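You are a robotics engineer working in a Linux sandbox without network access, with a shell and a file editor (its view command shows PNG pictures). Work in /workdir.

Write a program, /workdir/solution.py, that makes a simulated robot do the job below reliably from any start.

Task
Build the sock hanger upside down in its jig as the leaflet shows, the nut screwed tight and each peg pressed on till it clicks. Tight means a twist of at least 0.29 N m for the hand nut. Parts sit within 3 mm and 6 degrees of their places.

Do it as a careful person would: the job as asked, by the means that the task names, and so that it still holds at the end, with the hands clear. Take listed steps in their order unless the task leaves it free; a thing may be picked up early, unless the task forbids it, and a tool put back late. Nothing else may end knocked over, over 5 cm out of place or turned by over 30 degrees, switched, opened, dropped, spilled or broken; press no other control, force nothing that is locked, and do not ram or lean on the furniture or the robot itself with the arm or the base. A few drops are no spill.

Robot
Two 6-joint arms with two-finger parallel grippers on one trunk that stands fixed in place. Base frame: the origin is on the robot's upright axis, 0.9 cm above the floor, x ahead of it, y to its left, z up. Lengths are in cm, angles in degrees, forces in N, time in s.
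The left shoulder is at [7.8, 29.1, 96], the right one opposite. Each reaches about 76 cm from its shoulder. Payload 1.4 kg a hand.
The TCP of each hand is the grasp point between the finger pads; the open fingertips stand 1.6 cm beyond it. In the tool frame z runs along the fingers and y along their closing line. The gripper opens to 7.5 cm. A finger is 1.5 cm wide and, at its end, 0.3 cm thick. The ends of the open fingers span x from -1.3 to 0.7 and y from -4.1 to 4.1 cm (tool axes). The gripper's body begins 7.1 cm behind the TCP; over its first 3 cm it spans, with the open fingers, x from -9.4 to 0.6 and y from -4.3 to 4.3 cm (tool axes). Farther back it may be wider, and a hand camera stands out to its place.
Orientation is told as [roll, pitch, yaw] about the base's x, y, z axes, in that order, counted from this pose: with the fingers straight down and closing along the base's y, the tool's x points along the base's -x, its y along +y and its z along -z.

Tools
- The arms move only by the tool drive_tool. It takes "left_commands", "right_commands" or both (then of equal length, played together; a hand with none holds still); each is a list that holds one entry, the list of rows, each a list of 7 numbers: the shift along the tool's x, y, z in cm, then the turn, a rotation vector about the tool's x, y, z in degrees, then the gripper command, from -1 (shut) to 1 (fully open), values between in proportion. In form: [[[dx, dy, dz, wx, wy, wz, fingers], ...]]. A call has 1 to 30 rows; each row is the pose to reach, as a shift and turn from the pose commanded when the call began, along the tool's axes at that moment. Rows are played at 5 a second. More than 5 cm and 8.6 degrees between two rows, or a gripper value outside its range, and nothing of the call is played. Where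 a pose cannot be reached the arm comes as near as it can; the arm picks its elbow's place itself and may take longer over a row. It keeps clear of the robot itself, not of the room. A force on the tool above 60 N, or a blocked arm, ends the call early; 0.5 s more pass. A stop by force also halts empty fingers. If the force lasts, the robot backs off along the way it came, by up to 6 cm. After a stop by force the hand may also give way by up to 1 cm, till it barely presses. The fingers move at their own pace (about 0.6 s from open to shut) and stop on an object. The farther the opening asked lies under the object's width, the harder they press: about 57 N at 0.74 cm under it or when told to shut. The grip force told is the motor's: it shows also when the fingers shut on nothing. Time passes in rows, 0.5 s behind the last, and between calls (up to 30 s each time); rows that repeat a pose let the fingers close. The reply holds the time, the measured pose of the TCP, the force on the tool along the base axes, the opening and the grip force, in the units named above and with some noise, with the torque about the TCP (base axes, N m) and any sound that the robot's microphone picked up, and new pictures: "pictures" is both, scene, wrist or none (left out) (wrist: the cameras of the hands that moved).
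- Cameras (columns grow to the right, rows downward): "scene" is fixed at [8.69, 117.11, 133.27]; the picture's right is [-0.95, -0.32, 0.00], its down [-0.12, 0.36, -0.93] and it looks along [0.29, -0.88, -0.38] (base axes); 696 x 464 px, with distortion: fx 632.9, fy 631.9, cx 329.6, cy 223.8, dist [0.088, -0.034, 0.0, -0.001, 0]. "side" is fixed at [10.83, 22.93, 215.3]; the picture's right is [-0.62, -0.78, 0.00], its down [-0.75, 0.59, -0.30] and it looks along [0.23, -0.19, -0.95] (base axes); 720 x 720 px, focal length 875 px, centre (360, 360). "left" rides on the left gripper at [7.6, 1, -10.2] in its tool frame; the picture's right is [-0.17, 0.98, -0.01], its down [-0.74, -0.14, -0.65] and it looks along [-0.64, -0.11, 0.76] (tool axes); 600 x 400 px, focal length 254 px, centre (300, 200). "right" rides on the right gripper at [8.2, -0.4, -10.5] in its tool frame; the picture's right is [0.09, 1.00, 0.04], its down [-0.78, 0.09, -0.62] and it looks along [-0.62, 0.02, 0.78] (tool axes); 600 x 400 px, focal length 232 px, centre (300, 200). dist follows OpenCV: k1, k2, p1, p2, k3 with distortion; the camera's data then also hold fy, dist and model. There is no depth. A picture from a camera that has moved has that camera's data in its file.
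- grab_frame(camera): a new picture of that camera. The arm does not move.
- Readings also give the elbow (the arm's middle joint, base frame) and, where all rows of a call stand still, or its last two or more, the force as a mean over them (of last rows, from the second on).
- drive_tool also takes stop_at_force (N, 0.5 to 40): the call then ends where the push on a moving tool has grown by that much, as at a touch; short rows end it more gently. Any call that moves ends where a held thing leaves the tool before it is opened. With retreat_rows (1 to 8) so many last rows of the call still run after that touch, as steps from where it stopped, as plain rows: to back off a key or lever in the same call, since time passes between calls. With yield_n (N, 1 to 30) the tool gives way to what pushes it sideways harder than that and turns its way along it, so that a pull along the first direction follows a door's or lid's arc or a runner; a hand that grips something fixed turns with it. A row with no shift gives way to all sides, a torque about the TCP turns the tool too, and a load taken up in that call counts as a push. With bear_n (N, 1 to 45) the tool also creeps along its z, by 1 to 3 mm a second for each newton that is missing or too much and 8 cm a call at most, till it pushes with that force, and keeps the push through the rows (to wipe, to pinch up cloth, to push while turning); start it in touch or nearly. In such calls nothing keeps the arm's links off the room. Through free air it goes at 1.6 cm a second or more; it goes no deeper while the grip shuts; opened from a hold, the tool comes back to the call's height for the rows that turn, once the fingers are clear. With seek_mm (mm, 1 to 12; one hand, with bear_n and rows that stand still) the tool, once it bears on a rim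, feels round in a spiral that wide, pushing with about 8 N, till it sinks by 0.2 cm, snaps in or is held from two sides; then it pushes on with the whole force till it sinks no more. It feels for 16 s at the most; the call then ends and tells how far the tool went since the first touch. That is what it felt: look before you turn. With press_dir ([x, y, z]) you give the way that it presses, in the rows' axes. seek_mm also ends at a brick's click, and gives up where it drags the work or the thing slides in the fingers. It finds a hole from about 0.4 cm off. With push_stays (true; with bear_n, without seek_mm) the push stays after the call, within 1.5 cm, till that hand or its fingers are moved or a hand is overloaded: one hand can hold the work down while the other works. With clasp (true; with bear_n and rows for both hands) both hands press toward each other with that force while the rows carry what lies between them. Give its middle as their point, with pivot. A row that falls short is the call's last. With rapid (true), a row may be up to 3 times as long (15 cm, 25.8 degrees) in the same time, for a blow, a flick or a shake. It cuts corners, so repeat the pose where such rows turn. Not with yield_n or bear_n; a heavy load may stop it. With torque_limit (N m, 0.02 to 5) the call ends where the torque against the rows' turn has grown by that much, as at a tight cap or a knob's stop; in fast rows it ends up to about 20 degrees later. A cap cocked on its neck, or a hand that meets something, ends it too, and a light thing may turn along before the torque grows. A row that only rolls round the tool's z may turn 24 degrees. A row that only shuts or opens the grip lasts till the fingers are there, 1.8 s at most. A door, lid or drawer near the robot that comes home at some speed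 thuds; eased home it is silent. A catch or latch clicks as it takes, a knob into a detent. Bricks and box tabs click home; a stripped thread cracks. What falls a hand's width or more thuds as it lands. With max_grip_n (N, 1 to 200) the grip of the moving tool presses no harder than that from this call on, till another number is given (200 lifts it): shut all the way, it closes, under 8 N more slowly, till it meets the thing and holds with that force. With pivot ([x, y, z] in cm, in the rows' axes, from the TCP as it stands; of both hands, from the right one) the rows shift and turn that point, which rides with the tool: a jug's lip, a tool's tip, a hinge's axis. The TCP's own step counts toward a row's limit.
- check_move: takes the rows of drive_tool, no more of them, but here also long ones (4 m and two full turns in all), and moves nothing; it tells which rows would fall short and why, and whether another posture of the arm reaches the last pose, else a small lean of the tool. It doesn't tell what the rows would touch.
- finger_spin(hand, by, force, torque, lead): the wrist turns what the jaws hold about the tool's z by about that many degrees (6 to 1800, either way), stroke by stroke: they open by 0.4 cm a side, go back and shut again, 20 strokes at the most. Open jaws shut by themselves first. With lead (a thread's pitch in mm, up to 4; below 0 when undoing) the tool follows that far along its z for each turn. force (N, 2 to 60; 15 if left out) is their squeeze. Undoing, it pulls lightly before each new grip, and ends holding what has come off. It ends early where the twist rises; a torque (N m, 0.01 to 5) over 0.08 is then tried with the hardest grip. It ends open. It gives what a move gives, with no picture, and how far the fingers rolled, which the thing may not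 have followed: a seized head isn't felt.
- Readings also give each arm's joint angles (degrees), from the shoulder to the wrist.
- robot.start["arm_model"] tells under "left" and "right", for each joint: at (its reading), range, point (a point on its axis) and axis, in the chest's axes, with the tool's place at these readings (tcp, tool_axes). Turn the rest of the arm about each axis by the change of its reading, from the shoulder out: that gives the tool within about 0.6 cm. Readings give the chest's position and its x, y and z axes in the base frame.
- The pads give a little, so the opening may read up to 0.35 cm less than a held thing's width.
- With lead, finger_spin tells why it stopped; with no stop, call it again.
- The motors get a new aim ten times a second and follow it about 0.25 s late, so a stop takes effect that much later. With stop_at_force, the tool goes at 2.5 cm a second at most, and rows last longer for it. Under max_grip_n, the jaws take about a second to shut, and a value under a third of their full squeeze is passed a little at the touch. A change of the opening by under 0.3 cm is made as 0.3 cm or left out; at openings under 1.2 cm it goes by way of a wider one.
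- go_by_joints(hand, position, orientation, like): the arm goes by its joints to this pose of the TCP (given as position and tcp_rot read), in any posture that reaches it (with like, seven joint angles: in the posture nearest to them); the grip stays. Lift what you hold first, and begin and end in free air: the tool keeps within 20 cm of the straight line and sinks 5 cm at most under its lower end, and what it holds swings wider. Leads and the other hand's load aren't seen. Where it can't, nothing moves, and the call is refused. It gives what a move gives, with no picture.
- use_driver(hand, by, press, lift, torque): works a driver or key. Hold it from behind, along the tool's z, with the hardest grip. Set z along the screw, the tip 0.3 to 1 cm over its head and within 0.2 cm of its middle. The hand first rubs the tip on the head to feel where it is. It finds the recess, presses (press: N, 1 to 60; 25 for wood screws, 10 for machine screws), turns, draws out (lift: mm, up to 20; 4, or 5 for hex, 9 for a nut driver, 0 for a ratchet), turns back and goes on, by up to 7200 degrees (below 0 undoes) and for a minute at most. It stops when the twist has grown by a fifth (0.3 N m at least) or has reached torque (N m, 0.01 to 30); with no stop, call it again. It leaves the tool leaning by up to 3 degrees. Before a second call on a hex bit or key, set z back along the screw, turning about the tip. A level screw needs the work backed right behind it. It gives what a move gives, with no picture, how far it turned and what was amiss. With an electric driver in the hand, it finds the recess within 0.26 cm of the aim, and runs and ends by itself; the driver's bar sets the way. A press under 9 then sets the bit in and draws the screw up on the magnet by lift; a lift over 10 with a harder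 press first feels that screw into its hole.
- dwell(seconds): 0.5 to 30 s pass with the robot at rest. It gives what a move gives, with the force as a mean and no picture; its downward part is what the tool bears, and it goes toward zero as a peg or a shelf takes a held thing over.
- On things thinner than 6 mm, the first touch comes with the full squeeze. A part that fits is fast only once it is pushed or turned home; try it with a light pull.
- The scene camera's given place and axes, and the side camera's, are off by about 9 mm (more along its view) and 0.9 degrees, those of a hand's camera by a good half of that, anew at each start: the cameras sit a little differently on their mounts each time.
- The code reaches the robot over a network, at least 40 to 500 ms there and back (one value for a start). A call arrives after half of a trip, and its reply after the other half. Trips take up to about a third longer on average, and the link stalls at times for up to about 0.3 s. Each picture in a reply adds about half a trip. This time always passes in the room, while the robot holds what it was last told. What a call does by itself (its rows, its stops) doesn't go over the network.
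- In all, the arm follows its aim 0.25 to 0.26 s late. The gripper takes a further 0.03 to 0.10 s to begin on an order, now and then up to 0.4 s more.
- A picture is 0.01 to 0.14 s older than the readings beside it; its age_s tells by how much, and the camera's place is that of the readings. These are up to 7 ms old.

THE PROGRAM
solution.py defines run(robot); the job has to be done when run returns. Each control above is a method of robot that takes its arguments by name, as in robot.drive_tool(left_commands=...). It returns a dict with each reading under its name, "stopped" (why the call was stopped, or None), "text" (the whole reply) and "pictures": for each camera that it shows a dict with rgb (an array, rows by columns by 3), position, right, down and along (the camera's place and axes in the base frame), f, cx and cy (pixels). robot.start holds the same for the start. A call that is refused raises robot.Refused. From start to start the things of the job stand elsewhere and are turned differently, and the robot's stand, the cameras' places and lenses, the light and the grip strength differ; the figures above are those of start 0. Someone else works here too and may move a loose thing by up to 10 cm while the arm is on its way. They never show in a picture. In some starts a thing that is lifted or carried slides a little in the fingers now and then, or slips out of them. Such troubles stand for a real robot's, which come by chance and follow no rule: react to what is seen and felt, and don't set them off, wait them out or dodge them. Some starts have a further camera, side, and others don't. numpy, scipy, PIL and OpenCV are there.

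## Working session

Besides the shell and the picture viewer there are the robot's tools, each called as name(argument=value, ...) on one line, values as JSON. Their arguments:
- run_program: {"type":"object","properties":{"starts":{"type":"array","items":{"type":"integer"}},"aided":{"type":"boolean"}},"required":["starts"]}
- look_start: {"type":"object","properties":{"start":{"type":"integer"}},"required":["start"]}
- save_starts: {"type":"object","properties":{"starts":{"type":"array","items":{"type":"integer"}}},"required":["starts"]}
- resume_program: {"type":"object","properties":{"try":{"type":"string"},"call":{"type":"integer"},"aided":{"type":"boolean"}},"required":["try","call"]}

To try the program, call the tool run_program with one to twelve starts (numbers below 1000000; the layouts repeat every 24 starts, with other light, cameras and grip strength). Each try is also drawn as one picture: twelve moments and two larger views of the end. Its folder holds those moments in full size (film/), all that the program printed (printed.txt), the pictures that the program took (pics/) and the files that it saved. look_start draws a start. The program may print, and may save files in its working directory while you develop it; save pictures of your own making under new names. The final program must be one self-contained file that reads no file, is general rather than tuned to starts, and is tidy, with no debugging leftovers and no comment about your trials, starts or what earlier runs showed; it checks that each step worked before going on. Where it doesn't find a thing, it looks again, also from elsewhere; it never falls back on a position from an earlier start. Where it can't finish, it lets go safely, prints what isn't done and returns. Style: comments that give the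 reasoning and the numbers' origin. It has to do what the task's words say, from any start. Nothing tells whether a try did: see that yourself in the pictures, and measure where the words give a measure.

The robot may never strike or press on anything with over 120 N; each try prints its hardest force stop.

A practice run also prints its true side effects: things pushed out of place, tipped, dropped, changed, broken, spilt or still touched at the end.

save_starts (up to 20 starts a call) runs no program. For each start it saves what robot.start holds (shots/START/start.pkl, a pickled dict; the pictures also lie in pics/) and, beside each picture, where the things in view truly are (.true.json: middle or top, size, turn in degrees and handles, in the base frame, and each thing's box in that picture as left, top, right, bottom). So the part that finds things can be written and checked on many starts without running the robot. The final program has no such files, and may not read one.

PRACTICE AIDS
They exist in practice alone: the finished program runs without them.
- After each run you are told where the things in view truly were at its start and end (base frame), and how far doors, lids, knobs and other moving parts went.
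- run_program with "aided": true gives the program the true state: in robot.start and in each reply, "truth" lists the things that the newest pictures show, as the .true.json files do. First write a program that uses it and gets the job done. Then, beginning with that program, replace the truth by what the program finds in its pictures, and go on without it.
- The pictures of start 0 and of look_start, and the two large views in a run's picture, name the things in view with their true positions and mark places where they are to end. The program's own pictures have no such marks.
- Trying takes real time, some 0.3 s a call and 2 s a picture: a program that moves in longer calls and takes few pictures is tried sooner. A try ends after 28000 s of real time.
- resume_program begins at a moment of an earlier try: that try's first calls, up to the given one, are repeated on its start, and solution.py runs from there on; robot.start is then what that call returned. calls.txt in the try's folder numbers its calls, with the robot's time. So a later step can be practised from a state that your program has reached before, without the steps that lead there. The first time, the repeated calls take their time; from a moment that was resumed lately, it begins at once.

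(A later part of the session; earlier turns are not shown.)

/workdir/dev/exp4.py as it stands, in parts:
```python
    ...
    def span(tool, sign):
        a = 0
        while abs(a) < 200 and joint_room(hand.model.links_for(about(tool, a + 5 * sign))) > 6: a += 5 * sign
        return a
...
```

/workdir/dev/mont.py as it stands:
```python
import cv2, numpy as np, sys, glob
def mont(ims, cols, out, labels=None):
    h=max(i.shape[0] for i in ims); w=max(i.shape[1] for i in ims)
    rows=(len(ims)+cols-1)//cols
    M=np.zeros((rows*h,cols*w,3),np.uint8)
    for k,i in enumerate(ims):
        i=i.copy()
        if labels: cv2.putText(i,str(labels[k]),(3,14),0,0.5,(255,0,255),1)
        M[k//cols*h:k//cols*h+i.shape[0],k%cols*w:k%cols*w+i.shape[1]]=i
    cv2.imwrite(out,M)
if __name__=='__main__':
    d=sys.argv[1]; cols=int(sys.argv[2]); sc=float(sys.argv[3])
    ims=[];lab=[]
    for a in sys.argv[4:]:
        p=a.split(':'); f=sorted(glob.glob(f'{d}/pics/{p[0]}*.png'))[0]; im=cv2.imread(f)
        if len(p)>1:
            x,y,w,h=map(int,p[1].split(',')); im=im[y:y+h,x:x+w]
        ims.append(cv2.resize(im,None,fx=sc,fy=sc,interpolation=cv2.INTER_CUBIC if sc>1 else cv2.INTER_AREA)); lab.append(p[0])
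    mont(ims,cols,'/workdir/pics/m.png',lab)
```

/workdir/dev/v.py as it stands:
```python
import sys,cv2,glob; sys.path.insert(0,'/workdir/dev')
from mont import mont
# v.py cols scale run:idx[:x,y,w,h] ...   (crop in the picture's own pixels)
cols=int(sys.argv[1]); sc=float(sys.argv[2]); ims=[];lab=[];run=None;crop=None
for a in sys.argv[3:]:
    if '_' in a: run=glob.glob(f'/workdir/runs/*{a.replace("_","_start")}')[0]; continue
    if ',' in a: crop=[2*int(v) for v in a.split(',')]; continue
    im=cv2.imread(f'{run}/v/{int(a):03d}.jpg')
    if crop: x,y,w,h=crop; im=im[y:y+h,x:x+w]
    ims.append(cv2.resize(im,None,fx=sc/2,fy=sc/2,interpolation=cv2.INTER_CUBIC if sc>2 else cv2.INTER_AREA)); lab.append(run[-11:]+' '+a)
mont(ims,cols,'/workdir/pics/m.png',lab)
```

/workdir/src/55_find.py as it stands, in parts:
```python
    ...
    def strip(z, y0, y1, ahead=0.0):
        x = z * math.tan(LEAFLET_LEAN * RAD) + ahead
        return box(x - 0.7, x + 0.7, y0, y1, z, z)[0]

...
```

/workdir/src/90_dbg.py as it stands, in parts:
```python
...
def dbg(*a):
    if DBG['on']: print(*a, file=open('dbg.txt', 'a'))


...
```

View /workdir/runs/025_start3/film.png

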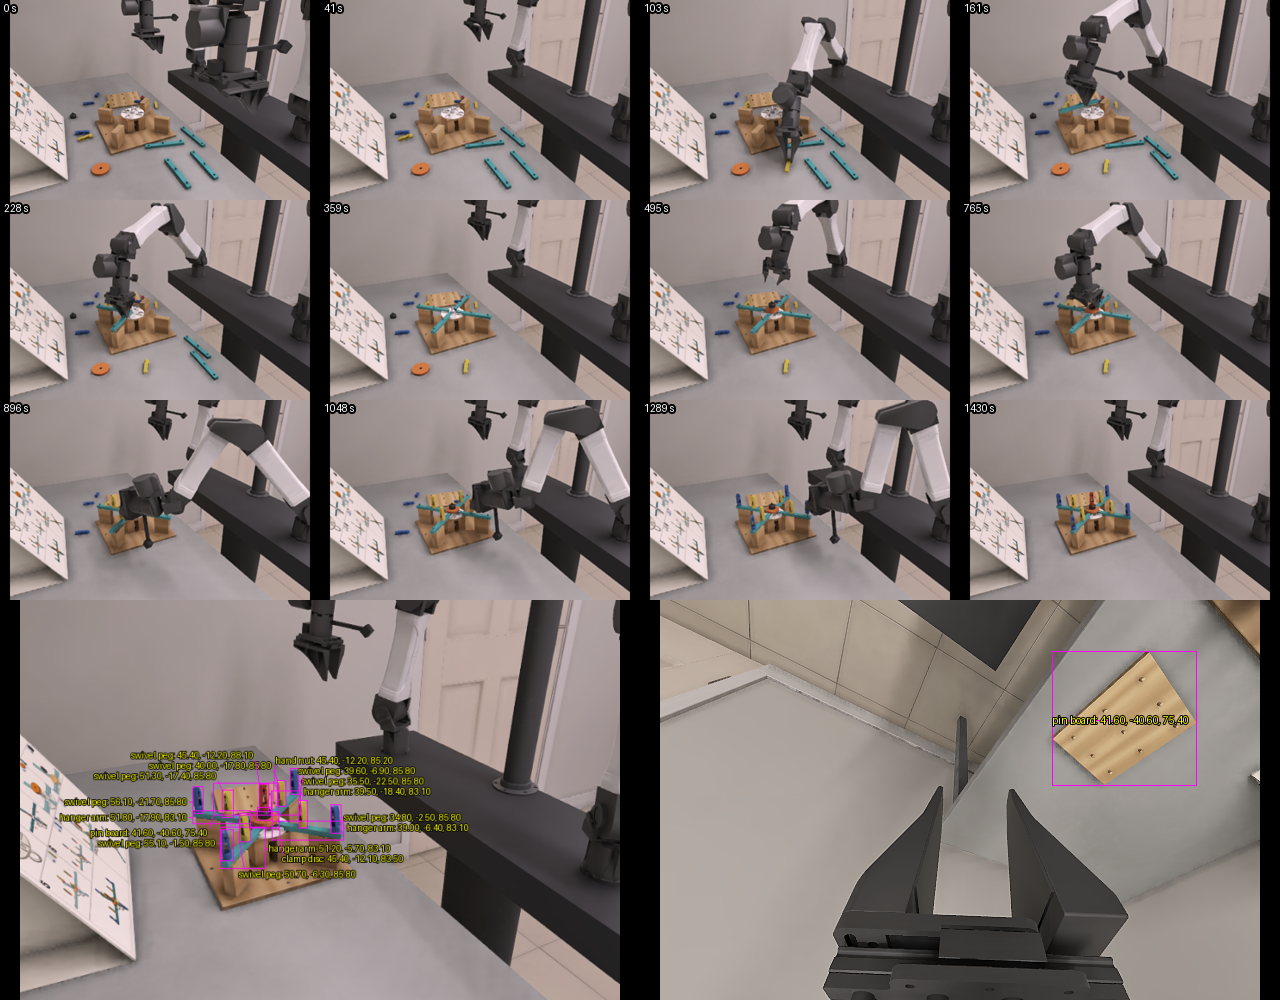

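```bash
cd /workdir && cat > dev/brief.py <<'E'
"""brief.py RUN START : one line per leg"""
import sys,re,glob
f=glob.glob(f'/workdir/runs/*{sys.argv[1]}_start{sys.argv[2]}/dbg.txt')[0]
t=0;cur=None;out=[];v=0
def flush():
    global cur
    if cur: out.append('%4d v%-4d %s |%s'%(cur[0],cur[3],cur[1],''.join(cur[2])))
    cur=None
for l in open(f):
    m=re.match(r'   \. t(\d+)',l)
    if m: t=int(m.group(1))
    if m and cur:
        for w,c in (('thud',' THUD'),('left the tool',' LEFT'),('crack',' CRACK')):
            if w in l: cur[2].append(c)
    m=re.match(r'      v(\d+)',l)
    if m: v=int(m.group(1))
    s=re.sub(r'\s+',' ',l).strip()
    if l.startswith('PICK'):
        flush(); m=re.match(r'PICK \w+ (\w+) (\w)\w+ \((\S+), \S+ (\S+), (\S+)\) \((\S+), (\S+)\) \[ ?(\S+) (\S+) .*cost (\S+) (\w+)',s)
        g=m.groups(); cur=[t,'%s %s x%.1f y%s t%s s%s/%s (%.0f,%.0f) c%s %s'%(g[0],g[1],float(g[2]),*g[3:7],float(g[7]),float(g[8]),g[9],g[10]),[],v]
    elif l.startswith(('TIGHTEN','RAKE','PUSH','RIGHT','PRESS','CHECK')): flush(); cur=[t,s[:70],[],v]
    elif l.startswith(('STOCK','CLEAR')): flush(); out.append('%4d '%t+s[:60 if l[0]=='C' else 12])
    elif l.startswith('SETBACK'):
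        if cur: cur[2].append(' !'+s[8:70]); flush()
        else: out.append('%4d v%d !'%(t,v)+s[8:70])
    elif cur:
        w=s.split(' ')[0]
        c={'hover':'h','land':'l','sink':'s','lower':'w','stroke':'o','CONFIRM':'C','TIGHT':'T'}.get(w)
        if c: cur[2].append(c)
        if w=='press' and s.endswith('True'): cur[2].append('(%s)'%s.split()[1])
        if w=='laid': cur[2].append(s.split()[1][0])
flush(); print('\n'.join(out))
E
python dev/brief.py 025 3; echo; python dev/brief.py 025 1
```

```text
  82 STOCK 0.968 
  82 CLEAR? yellow [ 61.24 -13.14 75.23] 28.5 16.9
  82 v197  yellow r x0.8 y0 t48 s10/0 (61,-13) c16.9 relay |T
 107 v202  teal l x-2.4 y0 t44 s0/0 (27,3) c1.6 seat | !the arm is not where it was
 132 v203  teal r x-2.4 y0 t34 s0/0 (41,18) c1.7 seat |hlC
 177 v212  teal r x-2.4 y0 t12 s-20/0 (38,3) c6.3 seat |hlllwwwwC
 257 v227  teal r x-2.4 y180 t34 s0/0 (32,18) c1.6 seat |hlllwC
 314 v239  teal r x-2.4 y180 t12 s0/0 (29,8) c1.6 seat |hlC
 352 v248  orange l x0.0 y0 t44 s315/0 (62,7) c2.0 seat |hlslllwC
 449 v262  dark r x0.0 y0 t44 s345/0 (66,-32) c1.5 seat |hlC
 489 v271  TIGHTEN right (0, 0.4, 0, 0) 138 -93 |oooooooooooT
 778 v283  yellow r x2.9 y0 t-12 s0/0 (36,-26) c1.4 seat |hlsls(18)C
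 838 v295  yellow l x2.9 y0 t-12 s0/0 (47,10) c1.3 seat |hlslsls(20)C
 929 v309  yellow r x2.9 y180 t12 s10/0 (29,-30) c8.9 seat |hls(18)C
 980 v319  yellow r x3.7 y0 t48 s0/0 (50,-38) c10.8 relay |T
1011 v324  yellow l x2.9 y0 t-12 s0/0 (35,14) c0.9 seat |hls(15)C
1061 v334  blue r x2.9 y0 t-12 s0/0 (34,-31) c1.2 seat |hls(15)C
1107 v344  blue r x2.9 y0 t-12 s-10/0 (54,-50) c3.9 seat |hls(18)C
1153 v354  blue r x2.9 y180 t34 s0/0 (61,-43) c1.7 seat |hlsls(21)C
1211 v366  blue r x0.8 y180 t34 s-10/0 (67,-17) c14.0 relay |T
1242 v371  blue l x2.9 y0 t-12 s0/0 (37,18) c1.4 seat |hlslslshls(17)C
1344 v388  red r x2.7 y90 t0 s0/0 (33,-35) c12.5 relay |T
1379 v393  red r x2.9 y180 t44 s0/0 (33,14) c1.3 seat |hls(22)C

  69 STOCK 1.056 
  69 v199  teal l x-0.8 y-120 t20 s0/0 (47,7) c19.0 relay |T
 114 v206  teal r x-2.4 y0 t44 s0/0 (52,8) c2.1 seat |hlC
 145 v215  teal l x-2.4 y0 t12 s0/0 (38,17) c11.7 relay |T
 174 v220  teal r x-2.4 y0 t34 s0/0 (48,8) c1.8 seat |hlC
 212 v229  teal l x-2.4 y0 t34 s0/0 (64,21) c13.5 relay |T
 240 v234  teal r x-2.4 y180 t34 s0/0 (40,16) c2.7 seat |hlC
 284 v243  teal l x3.6 y180 t44 s0/0 (69,6) c12.1 relay |T
 309 v248  teal l x-2.4 y180 t44 s0/0 (64,16) c1.9 seat |hllwwwwC
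 362 v262  orange l x0.0 y0 t44 s270/0 (46,17) c1.8 seat |hlwC
 392 v272  dark r x0.0 y0 t24 s45/0 (34,-26) c1.3 seat |hlsC
 431 v282  TIGHTEN right (0, 0.4, 0, 24) 103 -51 |oooooooooooooooooooT
 792 v302  yellow r x2.9 y180 t34 s0/0 (54,-16) c1.5 seat |hlshlhlhlhl !the peg did not find its pin
 883 v321  yellow r x2.9 y180 t44 s0/0 (46,13) c1.4 seat |hlhlhlhlhl !the peg did not find its pin
 963 v340  yellow r x3.7 y180 t44 s0/0 (47,12) c2.3 seat |hlls(32)C
1005 v351  yellow r x2.9 y180 t48 s0/0 (45,-33) c5.5 seat |hlslslsls(29)C
1077 v369  yellow r x2.9 y0 t-12 s0/0 (55,-36) c2.3 seat | !the peg sits oddly in the fingers
1122 v379  yellow r x2.9 y0 t-24 s0/0 (42,7) c1.3 seat |hls(27)C
1156 v391  yellow r x2.9 y180 t34 s20/0 (64,-42) c4.6 seat |hlslshlsls(31)C
1233 v408  blue r x2.9 y0 t-12 s0/0 (33,-43) c0.9 seat |hlsC(30)
1285 v421  blue r x2.9 y0 t-24 s0/0 (34,-54) c2.1 seat |hlsC !the fingers do not get around the peg
1352 v437 !the peg did not stay on its seat
1581 v470  blue r x2.9 y0 t-12 s20/0 (49,-56) c4.5 seat |hh THUDhlslslshlslslsCCCCCCCCCCCCCCC !the peg did not stay on its seat
2166 v560  blue r x2.9 y180 t34 s0/0 (46,-50) c8.3 relay |T
2435 v599  blue l x2.9 y0 t-12 s0/0 (41,22) c0.9 seat |hhhlshlsCC(28)
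2512 v619  RAKE blue [73.84 -5.6 75.05] cost 69.6 right tip [ 0.82 -0.82 0.81] sh |
2542 v621  RAKE blue [73.67 -5.44 75.29] cost 72.0 right tip [ 0.38 -0.06 0.95] s |
2568 v623  RAKE blue [73.46 -5.42 75.3 ] cost 72.0 right tip [-1.09 2.45 1.36] sh | !no blue peg is in sight and in reach
```

```bash
cd /workdir && cat > dev/span.sh <<'E'
#!/bin/bash
# span.sh RUN START T0 T1 [all] : log between two clock times
awk -v a=$3 -v b=$4 '/^   \. t/{t=substr($2,2)+0} t>=a && t<=b' /workdir/runs/*$1_start$2/dbg.txt | grep -v "pulse want\|^      " | ( [ -n "$5" ] && cat || grep -v "^     line\|line_up\|travel<\|^SAVED" ) | sed 's/TRUE-est/T/; s/  */ /g; s/\[ /[/g; s/ yaw [-0-9.\/]*//; s/<thread<mount//' | cut -c1-190
E
chmod +x dev/span.sh; dev/span.sh 025 1 805 865; echo; dev/span.sh 025 1 1245 1352
```

```text
 . t813.4 r move<thread [55.95 -16.22 88.35] lag [-0.5 1.5 0.6 -1.4 1.3 0.9] F [-0.8, 0.2, 3.3] gap 1.12 
 hover [-0.09 -0. 1.44] T [0.23 -0.07 -0.3 ] tilt 1/0 foot [84.8, 90.5]
 . t817.6 r land [56.1 -16.19 88.12] lag [-0. 2.2 -0.2 0.7 -0.9 -0.3] F [-6.4, 1.4, 5.1] gap 1.12 
 . t818.4 r land [56.02 -16.18 88.02] lag [0. 2.4 -0.2 0.6 -1.3 -0.3] F [-9.8, 2.9, 4.8] gap 1.12 
 . t819.1 r land [55.97 -16.14 87.94] lag [0.1 2.4 -0.1 0.6 -2.1 -0.3] F [-11.6, 2.0, 6.3] gap 1.12 
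 . t821.7 r sink [56.05 -16.09 87.92] lag [0. 2.3 1.1 0.1 -2.6 0.2] F [-5.2, 0.8, 5.6] gap 1.12 
 land [-0.02 0.03 1.2 ] want [0. 0. 0.96] T [0.23 0.04 -0.25] tilt 3/3 foot [84.5, 90.3]
 . t824.4 r sink [55.99 -16.21 87.59] lag [0.1 3.3 1.4 1.6 -6.7 0.3] F [-6.5, 0.6, 9.6] gap 1.12 
 sink [-0.07 0. 1.05] T [0.31 -0.02 -0.28] tilt 4/4 foot [84.3, 90.1]
 . t825.7 r move<thread [56.07 -16.31 88.27] lag [-0. -2.2 -1.2 1.6 -2.3 0.2] F [-1.8, 0.5, -4.2] gap 1.12 
 . t826.9 r move<thread [56.12 -16.08 88.32] lag [0.4 -2.3 -0.8 0.9 -1.1 1.3] F [-0.6, -0.8, -5.3] gap 1.12 
 hover [-0.06 -0.08 1.36] T [0.29 -0.02 -0.41] tilt 1/1 foot [84.6, 90.3]
 . t830.1 r land [56.2 -16.11 88.1 ] lag [0. 2.1 -0.1 0.5 -0.9 -0.2] F [-5.4, 0.9, 4.5] gap 1.12 
 . t830.9 r land [56.18 -16.06 88.08] lag [0. 2.3 0.2 0.1 -1.3 0. ] F [-7.3, 1.9, 5.5] gap 1.12 
 . t831.7 r land [56.13 -16.05 88.05] lag [0.1 2.6 0. 0.4 -1.8 -0. ] F [-9.1, 3.1, 5.4] gap 1.12 
 . t832.4 r land [56.13 -16.01 88.08] lag [0. 3.1 -0.1 0.7 -2. -0.3] F [-3.3, 0.7, 5.9] gap 1.12 
 . t835.0 r sink [56.15 -15.99 88.09] lag [0.1 2.4 1.1 -0.1 -2.5 0.4] F [2.0, -1.8, 5.7] gap 1.12 
 land [0.04 0.13 1.45] want [0. 0. 0.96] T [0.25 0.08 -0.4 ] tilt 3/3 foot [84.6, 90.4]
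 . t836.3 r move<thread [56.13 -16.03 88.23] lag [0. -2.6 -1.2 1.5 -0.9 0.2] F [-1.2, 0.9, -5.7] gap 1.12 
 . t837.3 r move<thread [56. -16.12 88.39] lag [0.6 -2. 0.4 1.7 -1.7 1.1] F [10.7, -3.0, -3.9] gap 1.12 
 hover [-0.2 -0.18 1.55] T [0.31 0.07 -0.41] tilt 1/1 foot [84.7, 90.4]
 . t842.6 r land [56.22 -15.95 88.15] lag [-0.1 2.3 -0.1 0.5 -0.9 -0.1] F [-6.0, 1.1, 4.6] gap 1.12 
 . t843.3 r land [56.23 -15.91 88.12] lag [-0.1 2.6 0.1 0.3 -0.9 -0.1] F [-2.8, -0.4, 5.5] gap 1.12 
 . t844.1 r land [56.22 -15.87 88.09] lag [-0.1 2.8 0. 0.7 -1.4 -0.1] F [-2.6, 0.1, 5.5] gap 1.12 
 . t844.9 r land [56.18 -15.8 88.09] lag [0. 3. -0.2 1.2 -2.4 -0.2] F [-7.6, 1.3, 7.8] gap 1.12 
 . t847.4 r sink [56.31 -15.73 88.09] lag [0. 2.2 1.3 0.3 -2.7 0.2] F [3.1, -2.4, 6.6] gap 1.12 
 land [0.2 0.42 1.51] want [0. 0. 0.96] T [0.3 0.06 -0.46] tilt 3/3 foot [84.7, 90.4]
 . t848.7 r move<thread [56.26 -15.68 88.36] lag [-0.1 -2.4 -1.3 1.5 -1.1 -0. ] F [-1.3, 1.8, -5.6] gap 1.12 
 . t849.9 r move<thread [56.17 -16. 88.23] lag [-0.4 -2.2 -1.4 1.9 -1.3 -1.2] F [-1.1, 2.4, -4.9] gap 1.12 
 hover [-0.08 0.03 1.44] T [0.28 0.05 -0.5 ] tilt 1/1 foot [84.6, 90.3]
 . t852.2 r land [56.19 -15.95 88.06] lag [-0.1 2.4 -0.5 0.9 -0.7 -0.4] F [-5.5, 0.8, 4.0] gap 1.12 
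 . t852.9 r land [56.17 -15.93 88.04] lag [-0.1 2.8 -0.5 0.9 -1. -0.4] F [-8.6, 2.2, 4.9] gap 1.12 
 . t853.7 r land [56.12 -15.96 87.97] lag [0.1 2.8 -0.2 0.7 -1.9 -0.3] F [-10.6, 1.7, 6.2] gap 1.12 
 . t854.5 r land [56.1 -15.94 87.93] lag [0.1 2.7 0. 0.7 -2.8 -0.3] F [-10.8, 2.2, 5.4] gap 1.12 
 . t857.0 r sink [56.11 -15.96 87.96] lag [0.1 2.4 1. -0.3 -2.5 0.2] F [-2.9, -0.2, 6.3] gap 1.12 
 land [-0.03 -0.03 1.37] want [0. 0. 0.96] T [0.34 0.08 -0.43] tilt 3/3 foot [84.5, 90.3]
 . t858.4 r move<thread [56.13 -16.12 88.61] lag [0.1 -2. -1.2 1.3 -0.9 0.2] F [0.0, 0.4, -4.1] gap 1.12 
 . t859.3 r move<thread [56.22 -15.99 88.48] lag [0.5 -1.9 -0.7 1.3 -1.3 0.9] F [6.1, -1.9, -5.0] gap 1.12 
 hover [-0.05 -0.14 1.69] T [0.3 0.05 -0.46] tilt 1/1 foot [84.8, 90.5]
 . t863.6 r land [56.32 -15.92 88.14] lag [-0. 2.2 0. 0.4 -1.2 -0. ] F [-6.4, 0.7, 5.6] gap 1.12 
 . t864.4 r land [56.27 -15.88 88.09] lag [0. 2.3 0.2 0.4 -1.7 -0. ] F [-7.2, 1.4, 5.8] gap 1.12 

 . t1245.5 r move<pick [34.64 -40.33 80.06] lag [0. -1.7 -1.1 1.4 -0.1 -0. ] F [-2.0, -0.2, -4.2] gap 1.13 
 lifted gap 1.13 T [0.06 -0.11 -0.05] tilt 93/92 foot [77.7, 79.7]
 . t1252.2 r move<thread [60.41 -19.83 87.53] lag [0.3 1.1 -1.2 -2.3 1.1 1.1] F [-8.0, -1.2, 3.7] gap 1.13 
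 hover [-0.26 -0.02 1.15] T [0.05 -0.13 -0.2 ] tilt 2/1 foot [84.7, 90.4]
 . t1254.4 r land [60.62 -19.97 87.34] lag [-0. 1.3 0. 0.9 -0. -0. ] F [-4.3, -0.2, 4.2] gap 1.12 
 . t1256.8 r sink [60.69 -19.94 87.2 ] lag [-0.1 2.1 0.6 2.1 -0. 0. ] F [-1.9, -0.6, 6.0] gap 1.12 
 land [0.07 0.11 0.89] want [0. 0. 0.96] T [0.12 -0.21 -0.12] tilt 1/1 foot [84.5, 90.2]
 . t1259.5 r sink [60.7 -19.77 86.91] lag [-0. 3.5 1.7 7.5 -0.5 0.2] F [-1.1, 0.2, 9.2] gap 1.12 
 sink [0.04 0.1 0.74] T [0.12 -0.22 -0.05] tilt 0/2 foot [84.4, 90.0]
 . t1260.4 r click<mount<carry [60.69 -19.75 86.89] lag [-0. 3.6 2.4 11.7 -0.4 -0.1] F [-0.1, -2.1, 7.5] gap 1.12 
 press 9 [-0.1, -2.1, 7.5] [-0.06 -0.01 -0.14] False
 . t1261.1 r click<mount<carry [60.59 -19.83 86.57] lag [0. 4.7 3.2 15.5 -0.4 -0. ] F [0.1, -0.1, 11.2] gap 1.12 
 press 12 [0.1, -0.1, 11.2] [-0.16 -0.09 -0.46] False
 . t1261.9 r click<mount<carry [60.51 -19.84 86.38] lag [-0. 5.8 4. 19.5 -0.5 -0. ] F [0.1, -1.1, 14.1] gap 1.12 
 press 15 [0.1, -1.1, 14.1] [-0.24 -0.1 -0.65] False
 . t1262.7 r click<mount<carry [60.32 -19.92 85.98] lag [0. 7. 4.6 23.4 -0.6 0. ] F [-2.5, -0.2, 17.0] gap 1.12 
 press 18 [-2.5, -0.2, 17.0] [-0.43 -0.18 -1.05] False
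 . t1263.9 r click<mount<carry [60.4 -19.96 86.55] lag [0.1 8.9 5.2 28.7 -0.6 -0.2] F [-0.5, -0.3, 2.0] gap 1.12 stopped in row 1 (right hand): the arm was blocked; the commanded pose is now
 . t1264.7 r resync<relax<mount<carry [60.5 -19.96 86.78] lag [-0. 0.1 0.1 0.4 0.1 -0.1] F [0.4, -0.8, 0.2] gap 1.12 ['stops so far: 1']
 . t1265.5 r relax<mount<carry [60.52 -19.98 86.83] lag [-0.1 -0.5 0.1 -0.1 0.1 -0. ] F [1.3, -0.1, -0.3] gap 1.12 ['stops so far: 1']
 . t1266.4 r relax<let_go<mount [60.46 -19.89 86.78] lag [-0. -0.5 0.1 -0.3 -0.1 0. ] F [2.4, 0.8, -2.7] gap 1.12 ['stops so far: 1']
 . t1267.6 r grip<let_go<mount [60.46 -19.89 86.78] lag [-0. -0.5 0.1 -0.3 -0.1 0. ] F [2.4, 0.5, -1.5] gap 2.42 ['stops so far: 1']
 . t1268.9 r move<let_go [60.34 -19.92 90.52] lag [0. -1.8 -1.4 1.9 -0.1 0. ] F [-1.2, 0.5, -4.9] gap 2.42 ['stops so far: 1']
 CONFIRM 0.96/0.96 0.79/0.84 shift 0.40 T [-0.14 -0.38 -0.11] tilt 1/0 foot [84.1, 89.8]
 . t1273.8 r move<settle [61.05 -19.83 88.68] lag [0. 1.6 0.7 -1.9 -0.8 0. ] F [0.4, -0.9, 3.2] gap 3.02 ['stops so far: 1']
 at grasp err [-0.13 -0.05 0.09] T [0.15 -0.16 -0.2 ] tilt 1/0 foot [84.1, 89.8]
 . t1275.0 r grip<shut<close_on [61.34 -19.79 88.75] lag [0. 1.6 0.5 -0.9 -0.8 0.1] F [0.2, -0.8, 4.1] gap 1.18 ['stops so far: 1']
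 . t1275.9 r click<press_home<fill [61.23 -19.79 88.6 ] lag [-0. 3.5 2. 5.1 -0.3 -0. ] F [1.1, 0.4, 8.0] gap 1.18 ['stops so far: 1']
 press 9 [1.1, 0.4, 8.0] [-0.1 0. -0.15] False
 . t1276.7 r click<press_home<fill [61.19 -19.83 88.52] lag [0. 4.6 2.8 6.6 -0.2 -0. ] F [-0.3, -0.5, 10.0] gap 1.18 ['stops so far: 1']
 press 12 [-0.3, -0.5, 10.0] [-0.15 -0.04 -0.23] False
 . t1277.5 r click<press_home<fill [61.1 -19.86 88.37] lag [-0. 5.6 3.7 7.9 -0.2 -0.1] F [3.1, -0.3, 14.1] gap 1.18 ['stops so far: 1']
 press 15 [3.1, -0.3, 14.1] [-0.24 -0.07 -0.38] False
 . t1278.2 r click<press_home<fill [61. -19.9 88.23] lag [0. 6.8 4.1 9.7 -0.3 -0.1] F [-3.4, -1.1, 15.3] gap 1.18 ['stops so far: 1']
 press 18 [-3.4, -1.1, 15.3] [-0.34 -0.11 -0.52] False
 . t1279.0 r click<press_home<fill [60.92 -19.97 88.05] lag [0.1 7.8 4.8 11.2 -0.3 -0. ] F [0.0, 0.0, 19.7] gap 1.16 ['stops so far: 1']
 press 21 [0.0, 0.0, 19.7] [-0.42 -0.18 -0.7 ] False
 . t1279.7 r click<press_home<fill [60.81 -20.03 87.84] lag [0.2 8.9 5.3 12.9 -0.4 -0.1] F [0.2, 0.9, 21.8] gap 1.16 ['stops so far: 1']
 press 24 [0.2, 0.9, 21.8] [-0.53 -0.24 -0.91] False
 . t1280.5 r click<press_home<fill [60.72 -20.07 87.3 ] lag [0.2 9.6 6. 14.6 -0.4 -0. ] F [-1.9, 0.4, 22.3] gap 1.16 ['stops so far: 1']
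 press 27 [-1.9, 0.4, 22.3] [-0.62 -0.28 -1.45] False
 . t1281.4 r click<press_home<fill [60.64 -20.06 86.78] lag [0.1 10.2 6.8 16.4 -0.5 -0.1] F [5.2, 0.3, 24.6] gap 1.16 ['heard: snap', 'stops so far: 1']
 press 30 [5.2, 0.3, 24.6] [-0.7 -0.27 -1.98] True
 . t1282.9 r relax<press_home<fill [61.31 -19.89 88. ] lag [0. 0.4 0.9 0.6 -0.3 -0.1] F [-0.2, 1.2, 3.0] gap 1.15 ['stops so far: 1']
 . t1284.1 r grip<press_home<fill [61.32 -19.92 88.01] lag [0. 0.4 0.9 0.6 -0.3 -0.1] F [5.7, 1.1, 1.9] gap 2.95 ['stops so far: 1']
 . t1285.5 r move<press_home [61.32 -19.9 92.14] lag [0. -2.8 -0.1 0.8 -0.1 -0. ] F [-1.2, 0.0, -5.4] gap 2.95 ['stops so far: 1']
PICK peg blue right (2.85, -0.47, 0, -24) (0, 0) [34.46 -54.24 75.36] cost 2.1 seat
 . t1292.5 r move<pick [34.47 -51.66 78.06] lag [-0.3 1.1 0.8 -1.5 -1.1 -0.8] F [0.5, 2.3, 5.1] gap 2.95 ['stops so far: 1']
 . t1293.7 r move<pick [34.57 -51.78 76.62] lag [-0.4 1.2 -1. -1.4 0.9 -0.8] F [-5.0, 2.6, 4.7] gap 2.95 ['stops so far: 1']
 . t1294.7 r pulse<settle<pick [34.59 -51.68 76.55] lag [-0. -0.3 0.1 0. -0.4 0.1] F [0.6, 0.0, -1.3] gap 2.95 ['stops so far: 1']
 . t1295.7 r pulse<settle<pick [34.44 -51.73 76.53] lag [-0. -0.4 0.1 -0. -0. -0.2] F [-0.6, 0.0, -1.4] gap 2.95 ['stops so far: 1']
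 at grasp err [-0.03 -0.02 0.01] T [-0.07 0.15 -0.14] tilt 93/92 foot [74.1, 76.1]
 . t1296.8 r grip<shut<pick [34.45 -51.75 76.55] lag [-0. -0.4 0. 0.1 0. -0.2] F [0.3, -0.1, -0.1] gap 1.13 ['stops so far: 1']
 . t1298.2 r move<pick [34.26 -51.68 80.05] lag [-0. -1.5 -1. 1.2 -0. -0.1] F [-1.6, 0.6, -6.3] gap 1.13 ['stops so far: 1']
 lifted gap 1.13 T [-0.09 0.09 0.01] tilt 93/93 foot [77.7, 79.7]
 . t1307.8 r move<thread [59.83 1.91 88.45] lag [-0.4 1.8 0.5 -1.3 -0.2 1. ] F [1.7, 1.8, 3.8] gap 1.12 ['stops so far: 1']
 hover [0.24 0.03 2.06] T [0.2 -0.15 -0.15] tilt 1/2 foot [85.5, 91.3]
 . t1311.0 r land [59.67 1.9 87.5 ] lag [-0.1 1.9 -0. 0.9 0.5 0.1] F [-3.8, -2.6, 3.0] gap 1.12 ['stops so far: 1']
 . t1313.0 r sink [59.68 1.97 87.31] lag [-0.1 2.7 1.2 1.9 0.5 0.1] F [2.1, 1.1, 6.5] gap 1.12 ['stops so far: 1']
 land [0.2 -0.03 0.95] want [0. 0. 0.96] T [0.15 -0.12 -0.03] tilt 1/2 foot [84.5, 90.2]
 . t1315.0 r sink [59.84 1.8 87.05] lag [0. 4.2 2.7 5.5 1.6 0.4] F [-0.5, 0.4, 9.6] gap 1.12 ['stops so far: 1']
 sink [0.27 0.01 0.82] T [0.13 -0.1 -0.06] tilt 1/3 foot [84.4, 90.1]
 . t1315.9 r click<mount<carry [59.87 1.82 87.13] lag [0. 4. 2.5 9.3 2.1 0.1] F [0.9, 0.3, 8.5] gap 1.12 ['stops so far: 1']
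 press 9 [0.9, 0.3, 8.5] [-0.04 0.01 -0.06] False
 . t1316.7 r click<mount<carry [59.77 1.74 86.95] lag [0. 5.3 3.4 12.1 2.9 0.1] F [2.4, 2.6, 10.9] gap 1.12 ['stops so far: 1']
 press 12 [2.4, 2.6, 10.9] [-0.13 -0.06 -0.24] False
 . t1317.4 r click<mount<carry [59.65 1.75 86.66] lag [0. 6.6 4.1 15.3 3.3 0.2] F [0.4, 0.3, 14.5] gap 1.12 ['stops so far: 1']
 press 15 [0.4, 0.3, 14.5] [-0.25 -0.06 -0.53] False
 . t1318.2 r click<mount<carry [59.47 1.75 86.29] lag [-0. 7.8 4.8 18.5 4. 0.3] F [0.4, -0.3, 16.2] gap 1.12 ['stops so far: 1']
 press 18 [0.4, -0.3, 16.2] [-0.43 -0.06 -0.9 ] False
 . t1319.0 r click<mount<carry [59.38 1.75 86.1 ] lag [-0.1 9.1 5.6 21.6 4.8 0.2] F [-0.7, -1.2, 19.4] gap 1.12 ['stops so far: 1']
 press 22 [-0.7, -1.2, 19.4] [-0.53 -0.05 -1.09] False
 . t1320.2 r click<mount<carry [59.53 1.85 86.72] lag [-0. 11.3 6.1 26.3 5.6 -0.2] F [-2.5, -0.7, 1.8] gap 1.12 stopped in row 1 (right hand): the arm was blocked; the commanded pose is now 
 . t1321.0 r resync<relax<mount<carry [59.63 1.9 86.95] lag [-0. 0.1 0.1 0.3 0.2 -0.1] F [-0.3, -0.9, 1.3] gap 1.12 ['stops so far: 2']
 . t1321.8 r relax<mount<carry [59.67 1.89 87.01] lag [0.1 -0.4 0. 0. -0.1 0.1] F [3.7, 2.3, -0.1] gap 1.12 ['stops so far: 2']
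 . t1322.7 r relax<let_go<mount [59.69 1.87 86.95] lag [0. -0.4 0. -0.2 -0. -0. ] F [2.8, 1.7, -0.8] gap 1.12 ['stops so far: 2']
 . t1323.9 r grip<let_go<mount [59.67 1.9 86.95] lag [0. -0.4 0. -0.1 -0.1 0. ] F [0.2, -0.3, -1.0] gap 2.42 ['stops so far: 2']
 . t1325.0 r move<let_go [59.8 1.93 91.38] lag [-0.4 -1.7 -1.1 2.2 0. -0. ] F [-1.8, 0.0, -4.0] gap 2.42 ['stops so far: 2']
 CONFIRM 0.95/0.95 0.84/0.84 shift 0.00 T [0.23 -0.05 -0.09] tilt 1/0 foot [84.1, 89.8]
 . t1340.0 l move<settle [61.59 2.08 90.74] lag [0.1 -1.7 2.5 -0.4 -0.2 0.6] F [14.9, -6.7, 2.9] gap 3.0 ['stops so far: 2']
 . t1341.2 l move<settle [61.45 1.8 90.59] lag [-0.3 2.2 2.4 2.7 -0.8 -1.1] F [4.0, -0.7, 5.8] gap 3.0 ['stops so far: 2']
 . t1342.2 l move<settle [61.5 1.98 90.54] lag [-0.2 2.3 2.3 2.6 0.3 -1. ] F [3.4, -1.2, 6.8] gap 3.0 ['stops so far: 2']
 . t1343.1 l move<settle [61.53 2.01 90.41] lag [-0.2 2.4 1.9 3.2 -1.5 -1. ] F [4.2, -0.9, 6.0] gap 3.0 ['stops so far: 2']
 at grasp err [1.13 -0.33 1.89] T [1.08 0.22 -0.32] tilt 21/1 foot [83.8, 89.9]
SETBACK the fingers do not get around the peg
 . t1344.1 l relax<recover<persist [61.61 2.07 90.55] lag [-0. -0.2 -0.2 0. -0.3 -0.1] F [-8.5, 4.1, -2.7] gap 3.0 ['stops so far: 2']
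 . t1345.3 l grip<recover<persist [61.64 2.07 90.61] lag [-0.1 -0.3 0. -0.2 -0.2 -0.2] F [-1.5, 1.2, -2.3] gap 4.28 ['stops so far: 2']
 . t1346.8 l move<recover [61.83 1.96 94.48] lag [0. 1.6 -0.5 1.4 -0.1 0. ] F [-16.9, 9.2, -2.7] gap 4.28 ['stops so far: 2']
 CONFIRM 0.30/0.94 0.17/0.64 shift 0.33 T [1.15 0.19 -0.27] tilt 21/1 foot [83.8, 90.0]
 CONFIRM 0.30/0.96 0.19/0.64 shift 0.32 T [1.18 0.2 -0.26] tilt 21/1 foot [83.8, 90.0]
 CONFIRM 0.25/0.94 0.18/0.63 shift 0.37 T [1.19 0.2 -0.26] tilt 21/1 foot [83.8, 90.0]
```

```bash
cd /workdir && awk '/^   \. t/{t=substr($2,2)+0} t>=805 && t<=840' runs/025_start1/dbg.txt | grep "^      v\|^  [a-z]" | sed 's/  */ /g; s/\[ /[/g' | cut -c1-130 | head -64; python dev/v.py 2 0.65 025_1 307 308 309 312
```

```text
 v306 peg yellow sup 0.99 out 125 shown 0.56 sur 1.6 [-0.03 -0.03 0.11 -0.06 -0.1 0.12 0. ]
 v306 peg yellow sup 0.64 out 108 shown 0.48 sur 1.1 [-0.01 -0.03 0.04 -0.15 0.21 -0.67 0. ]
 v306 peg yellow sup 0.97 out 125 shown 0.56 sur 0.9 [-0.02 -0.04 0.08 -0.43 -0.14 0.34 0. ]
 v307 jig wood sup 0.98 out 432 shown 0.51 sur 2.2 [-0.04 -0.08 -0.04 0.23 0.08 -0.16 -0. ]
 v308 peg yellow sup 0.97 out 125 shown 0.56 sur 0.6 [-0.01 -0.02 0.07 0.08 -0.02 0.16 0. ]
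 v308 hub white sup 0.70 out 236 shown 0.70 sur 0.6 [0. 0.02 0.01 -0.08 -0.03 0.24 -0. ]
 v308 nut dark sup 0.72 out 113 shown 1.00 sur 0.5 [0.02 0. -0. 0.01 -0.01 0.03 0. ]
 v308 arm teal sup 0.85 out 156 shown 0.38 sur 0.4 [-0.01 -0.02 0.01 -0.01 -0.01 -0.15 -0. ]
 v308 arm teal sup 0.74 out 201 shown 0.53 sur 2.1 [0.01 0. -0.06 0.16 -0.44 0.19 0. ]
 v308 disc orange sup 0.96 out 201 shown 1.00 sur 1.9 [0.02 -0.01 -0.03 -0.12 0.12 -0.01 0. ]
 v308 arm teal sup 0.93 out 223 shown 0.80 sur 4.3 [0.09 -0.05 -0.02 -0.21 0.04 -0.58 -0. ]
 v308 arm teal sup 0.95 out 171 shown 0.78 sur 0.7 [-0.01 -0.01 0.02 0.04 0.05 0.01 -0. ]
 v309 peg yellow sup 0.98 out 130 shown 0.59 sur 0.6 [-0. -0.02 0.07 0.21 -0.15 -0. 0. ]
 v309 hub white sup 0.69 out 243 shown 0.69 sur 0.7 [-0.03 0.01 0.02 0.02 0.06 0.19 0. ]
 v309 nut dark sup 0.61 out 126 shown 1.00 sur 0.5 [0.02 -0.01 0.02 0.15 0.02 0.05 0. ]
 v309 arm teal sup 0.95 out 198 shown 0.46 sur 0.9 [0.01 -0.03 0.03 -0. -0.02 0.07 -0. ]
 v309 arm teal sup 0.75 out 217 shown 0.52 sur 2.0 [0.01 0. -0.04 0.02 -0.29 0.17 0. ]
 v309 disc orange sup 0.97 out 195 shown 0.92 sur 1.8 [0.02 -0.01 -0.02 -0.05 0.1 0. 0. ]
 v309 arm teal sup 0.95 out 229 shown 0.80 sur 3.7 [0.07 -0.03 0.02 -0.09 -0.1 -0.48 -0. ]
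 v309 arm teal sup 0.96 out 173 shown 0.79 sur 0.7 [-0.01 -0.01 -0.01 -0.02 -0. -0. -0. ]
 hover [-0.09 -0. 1.44] TRUE-est [0.23 -0.07 -0.3 ] tilt 1/0 yaw -104.0/-103 foot [84.8, 90.5]
 v310 peg yellow sup 1.00 out 130 shown 0.59 sur 0.5 [-0. -0.02 0.05 0.08 -0.09 -0.04 0. ]
 v310 hub white sup 0.68 out 239 shown 0.66 sur 2.0 [-0. 0.1 0. 0. -0.17 0.62 -0. ]
 v310 nut dark sup 0.54 out 129 shown 1.00 sur 1.8 [0.04 -0. -0.04 -0.16 0.1 0.03 -0. ]
 v310 arm teal sup 0.91 out 198 shown 0.45 sur 2.2 [0. 0.11 -0.1 -0.09 0.15 0.41 -0. ]
 v310 arm teal sup 0.77 out 214 shown 0.47 sur 1.5 [0.01 0.02 -0.06 -0.09 -0.23 0.01 0. ]
 v310 disc orange sup 0.92 out 186 shown 0.89 sur 2.6 [0.04 -0.01 -0.04 -0.09 0.17 -0.07 0. ]
 v310 arm teal sup 0.89 out 224 shown 0.80 sur 3.7 [0.07 -0.03 -0.03 -0.22 -0.07 -0.43 -0. ]
 v310 arm teal sup 0.99 out 168 shown 0.78 sur 0.6 [-0.01 -0.01 -0. -0.02 0.01 -0. -0. ]
 land [-0.02 0.03 1.2 ] want [0. 0. 0.96] TRUE-est [0.23 0.04 -0.25] tilt 3/3 yaw -103.0/-103 foot [84.5, 90.3]
 v311 peg yellow sup 1.00 out 130 shown 0.59 sur 0.5 [0. -0.02 0.05 0.15 -0.08 0.02 0. ]
 v311 hub white sup 0.63 out 213 shown 0.58 sur 1.5 [0.02 -0.02 -0.07 -0.1 -0.09 0.15 -0. ]
 v311 nut dark sup 0.62 out 130 shown 1.00 sur 2.2 [0.04 0. -0.06 -0.18 0.15 0.02 -0. ]
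 v311 arm teal sup 0.88 out 211 shown 0.48 sur 2.9 [-0.05 0.08 -0.12 -0.04 0.26 0.12 -0. ]
 v311 arm teal sup 0.76 out 214 shown 0.46 sur 1.6 [0. 0.03 -0.03 -0.22 -0.21 -0.12 0. ]
 v311 disc orange sup 0.89 out 187 shown 0.89 sur 2.8 [0.03 -0. -0.04 -0.1 0.07 -0.09 0. ]
 v311 arm teal sup 0.96 out 218 shown 0.79 sur 4.2 [0.06 -0.03 -0.06 -0.31 -0.05 -0.38 -0. ]
 v311 arm teal sup 0.95 out 169 shown 0.78 sur 1.3 [-0. 0.01 -0.05 -0.12 -0.11 -0.04 -0. ]
 sink [-0.07 0. 1.05] TRUE-est [0.31 -0.02 -0.28] tilt 4/4 yaw -103.0/-102 foot [84.3, 90.1]
 v312 peg yellow sup 1.00 out 131 shown 0.59 sur 0.3 [-0. -0.01 0.03 0.01 -0.06 -0.01 0. ]
 v312 hub white sup 0.64 out 249 shown 0.71 sur 1.8 [-0.05 0.11 0.14 0.2 0.01 0.36 0. ]
 v312 nut dark sup 0.56 out 126 shown 1.00 sur 0.5 [0.01 -0.01 0.03 0.14 0.02 0.01 0. ]
 v312 arm teal sup 0.94 out 214 shown 0.49 sur 2.1 [0.06 -0.07 0.13 0.09 -0.12 -0.06 0. ]
 v312 arm teal sup 0.75 out 221 shown 0.53 sur 1.6 [0.01 0.01 -0.03 0.01 -0.22 0.1 0. ]
 v312 disc orange sup 1.00 out 193 shown 0.91 sur 1.1 [0.01 -0.01 -0.01 -0.06 0.06 -0. 0. ]
 v312 arm teal sup 0.92 out 231 shown 0.80 sur 2.2 [0.04 -0.02 0.04 -0.05 -0.18 -0.25 -0. ]
 v312 arm teal sup 0.94 out 172 shown 0.79 sur 1.1 [-0.02 -0.02 -0.01 -0.03 0. 0.03 -0. ]
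 hover [-0.06 -0.08 1.36] TRUE-est [0.29 -0.02 -0.41] tilt 1/1 yaw -103.0/-103 foot [84.6, 90.3]
 v313 peg yellow sup 0.99 out 128 shown 0.58 sur 0.4 [0. -0.01 0.03 0.13 -0.04 -0.04 0. ]
 v313 hub white sup 0.69 out 234 shown 0.66 sur 1.4 [-0.04 0.03 -0.02 -0.02 -0.02 0.49 -0. ]
 v313 nut dark sup 0.68 out 127 shown 1.00 sur 1.3 [0.02 -0.01 -0.03 -0.04 0.09 0.03 -0. ]
 v313 arm teal sup 0.85 out 193 shown 0.45 sur 0.5 [0. 0.02 -0.02 -0.03 0.05 0.11 -0. ]
 v313 arm teal sup 0.73 out 210 shown 0.47 sur 1.4 [0.01 0.03 -0.05 -0.05 -0.2 0. 0. ]
 v313 disc orange sup 0.95 out 190 shown 0.90 sur 1.8 [0.02 -0.01 -0.02 -0.06 0.11 0.03 0. ]
 v313 arm teal sup 0.91 out 225 shown 0.80 sur 2.6 [0.04 -0.02 0. -0.12 -0.13 -0.29 -0. ]
 v313 arm teal sup 0.96 out 168 shown 0.78 sur 0.8 [-0.01 -0.01 0. -0.01 0.03 0.01 -0. ]
 land [0.04 0.13 1.45] want [0. 0. 0.96] TRUE-est [0.25 0.08 -0.4 ] tilt 3/3 yaw -103.0/-102 foot [84.6, 90.4]
 v314 peg yellow sup 0.99 out 128 shown 0.58 sur 0.3 [-0. -0.01 0.03 0.05 -0.03 -0.05 0. ]
 v314 hub white sup 0.66 out 248 shown 0.71 sur 1.6 [-0.04 0.11 0.09 0.12 0.02 0.36 0. ]
 v314 nut dark sup 0.69 out 126 shown 1.00 sur 0.4 [0.01 -0.01 0.02 0.07 -0.01 0.02 0. ]
 v314 arm teal sup 0.85 out 216 shown 0.50 sur 1.2 [0.04 -0.03 0.07 0.03 -0.07 0.06 0. ]
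 v314 arm teal sup 0.77 out 223 shown 0.54 sur 1.2 [0. 0.02 -0.03 -0.05 -0.2 0.03 0. ]
 v314 disc orange sup 0.95 out 194 shown 0.92 sur 1.1 [0.01 -0.01 -0.01 -0.06 0.06 0.01 0. ]
 v314 arm teal sup 0.87 out 228 shown 0.80 sur 2.3 [0.04 -0.02 0.02 -0.08 -0.13 -0.25 -0. ]
```

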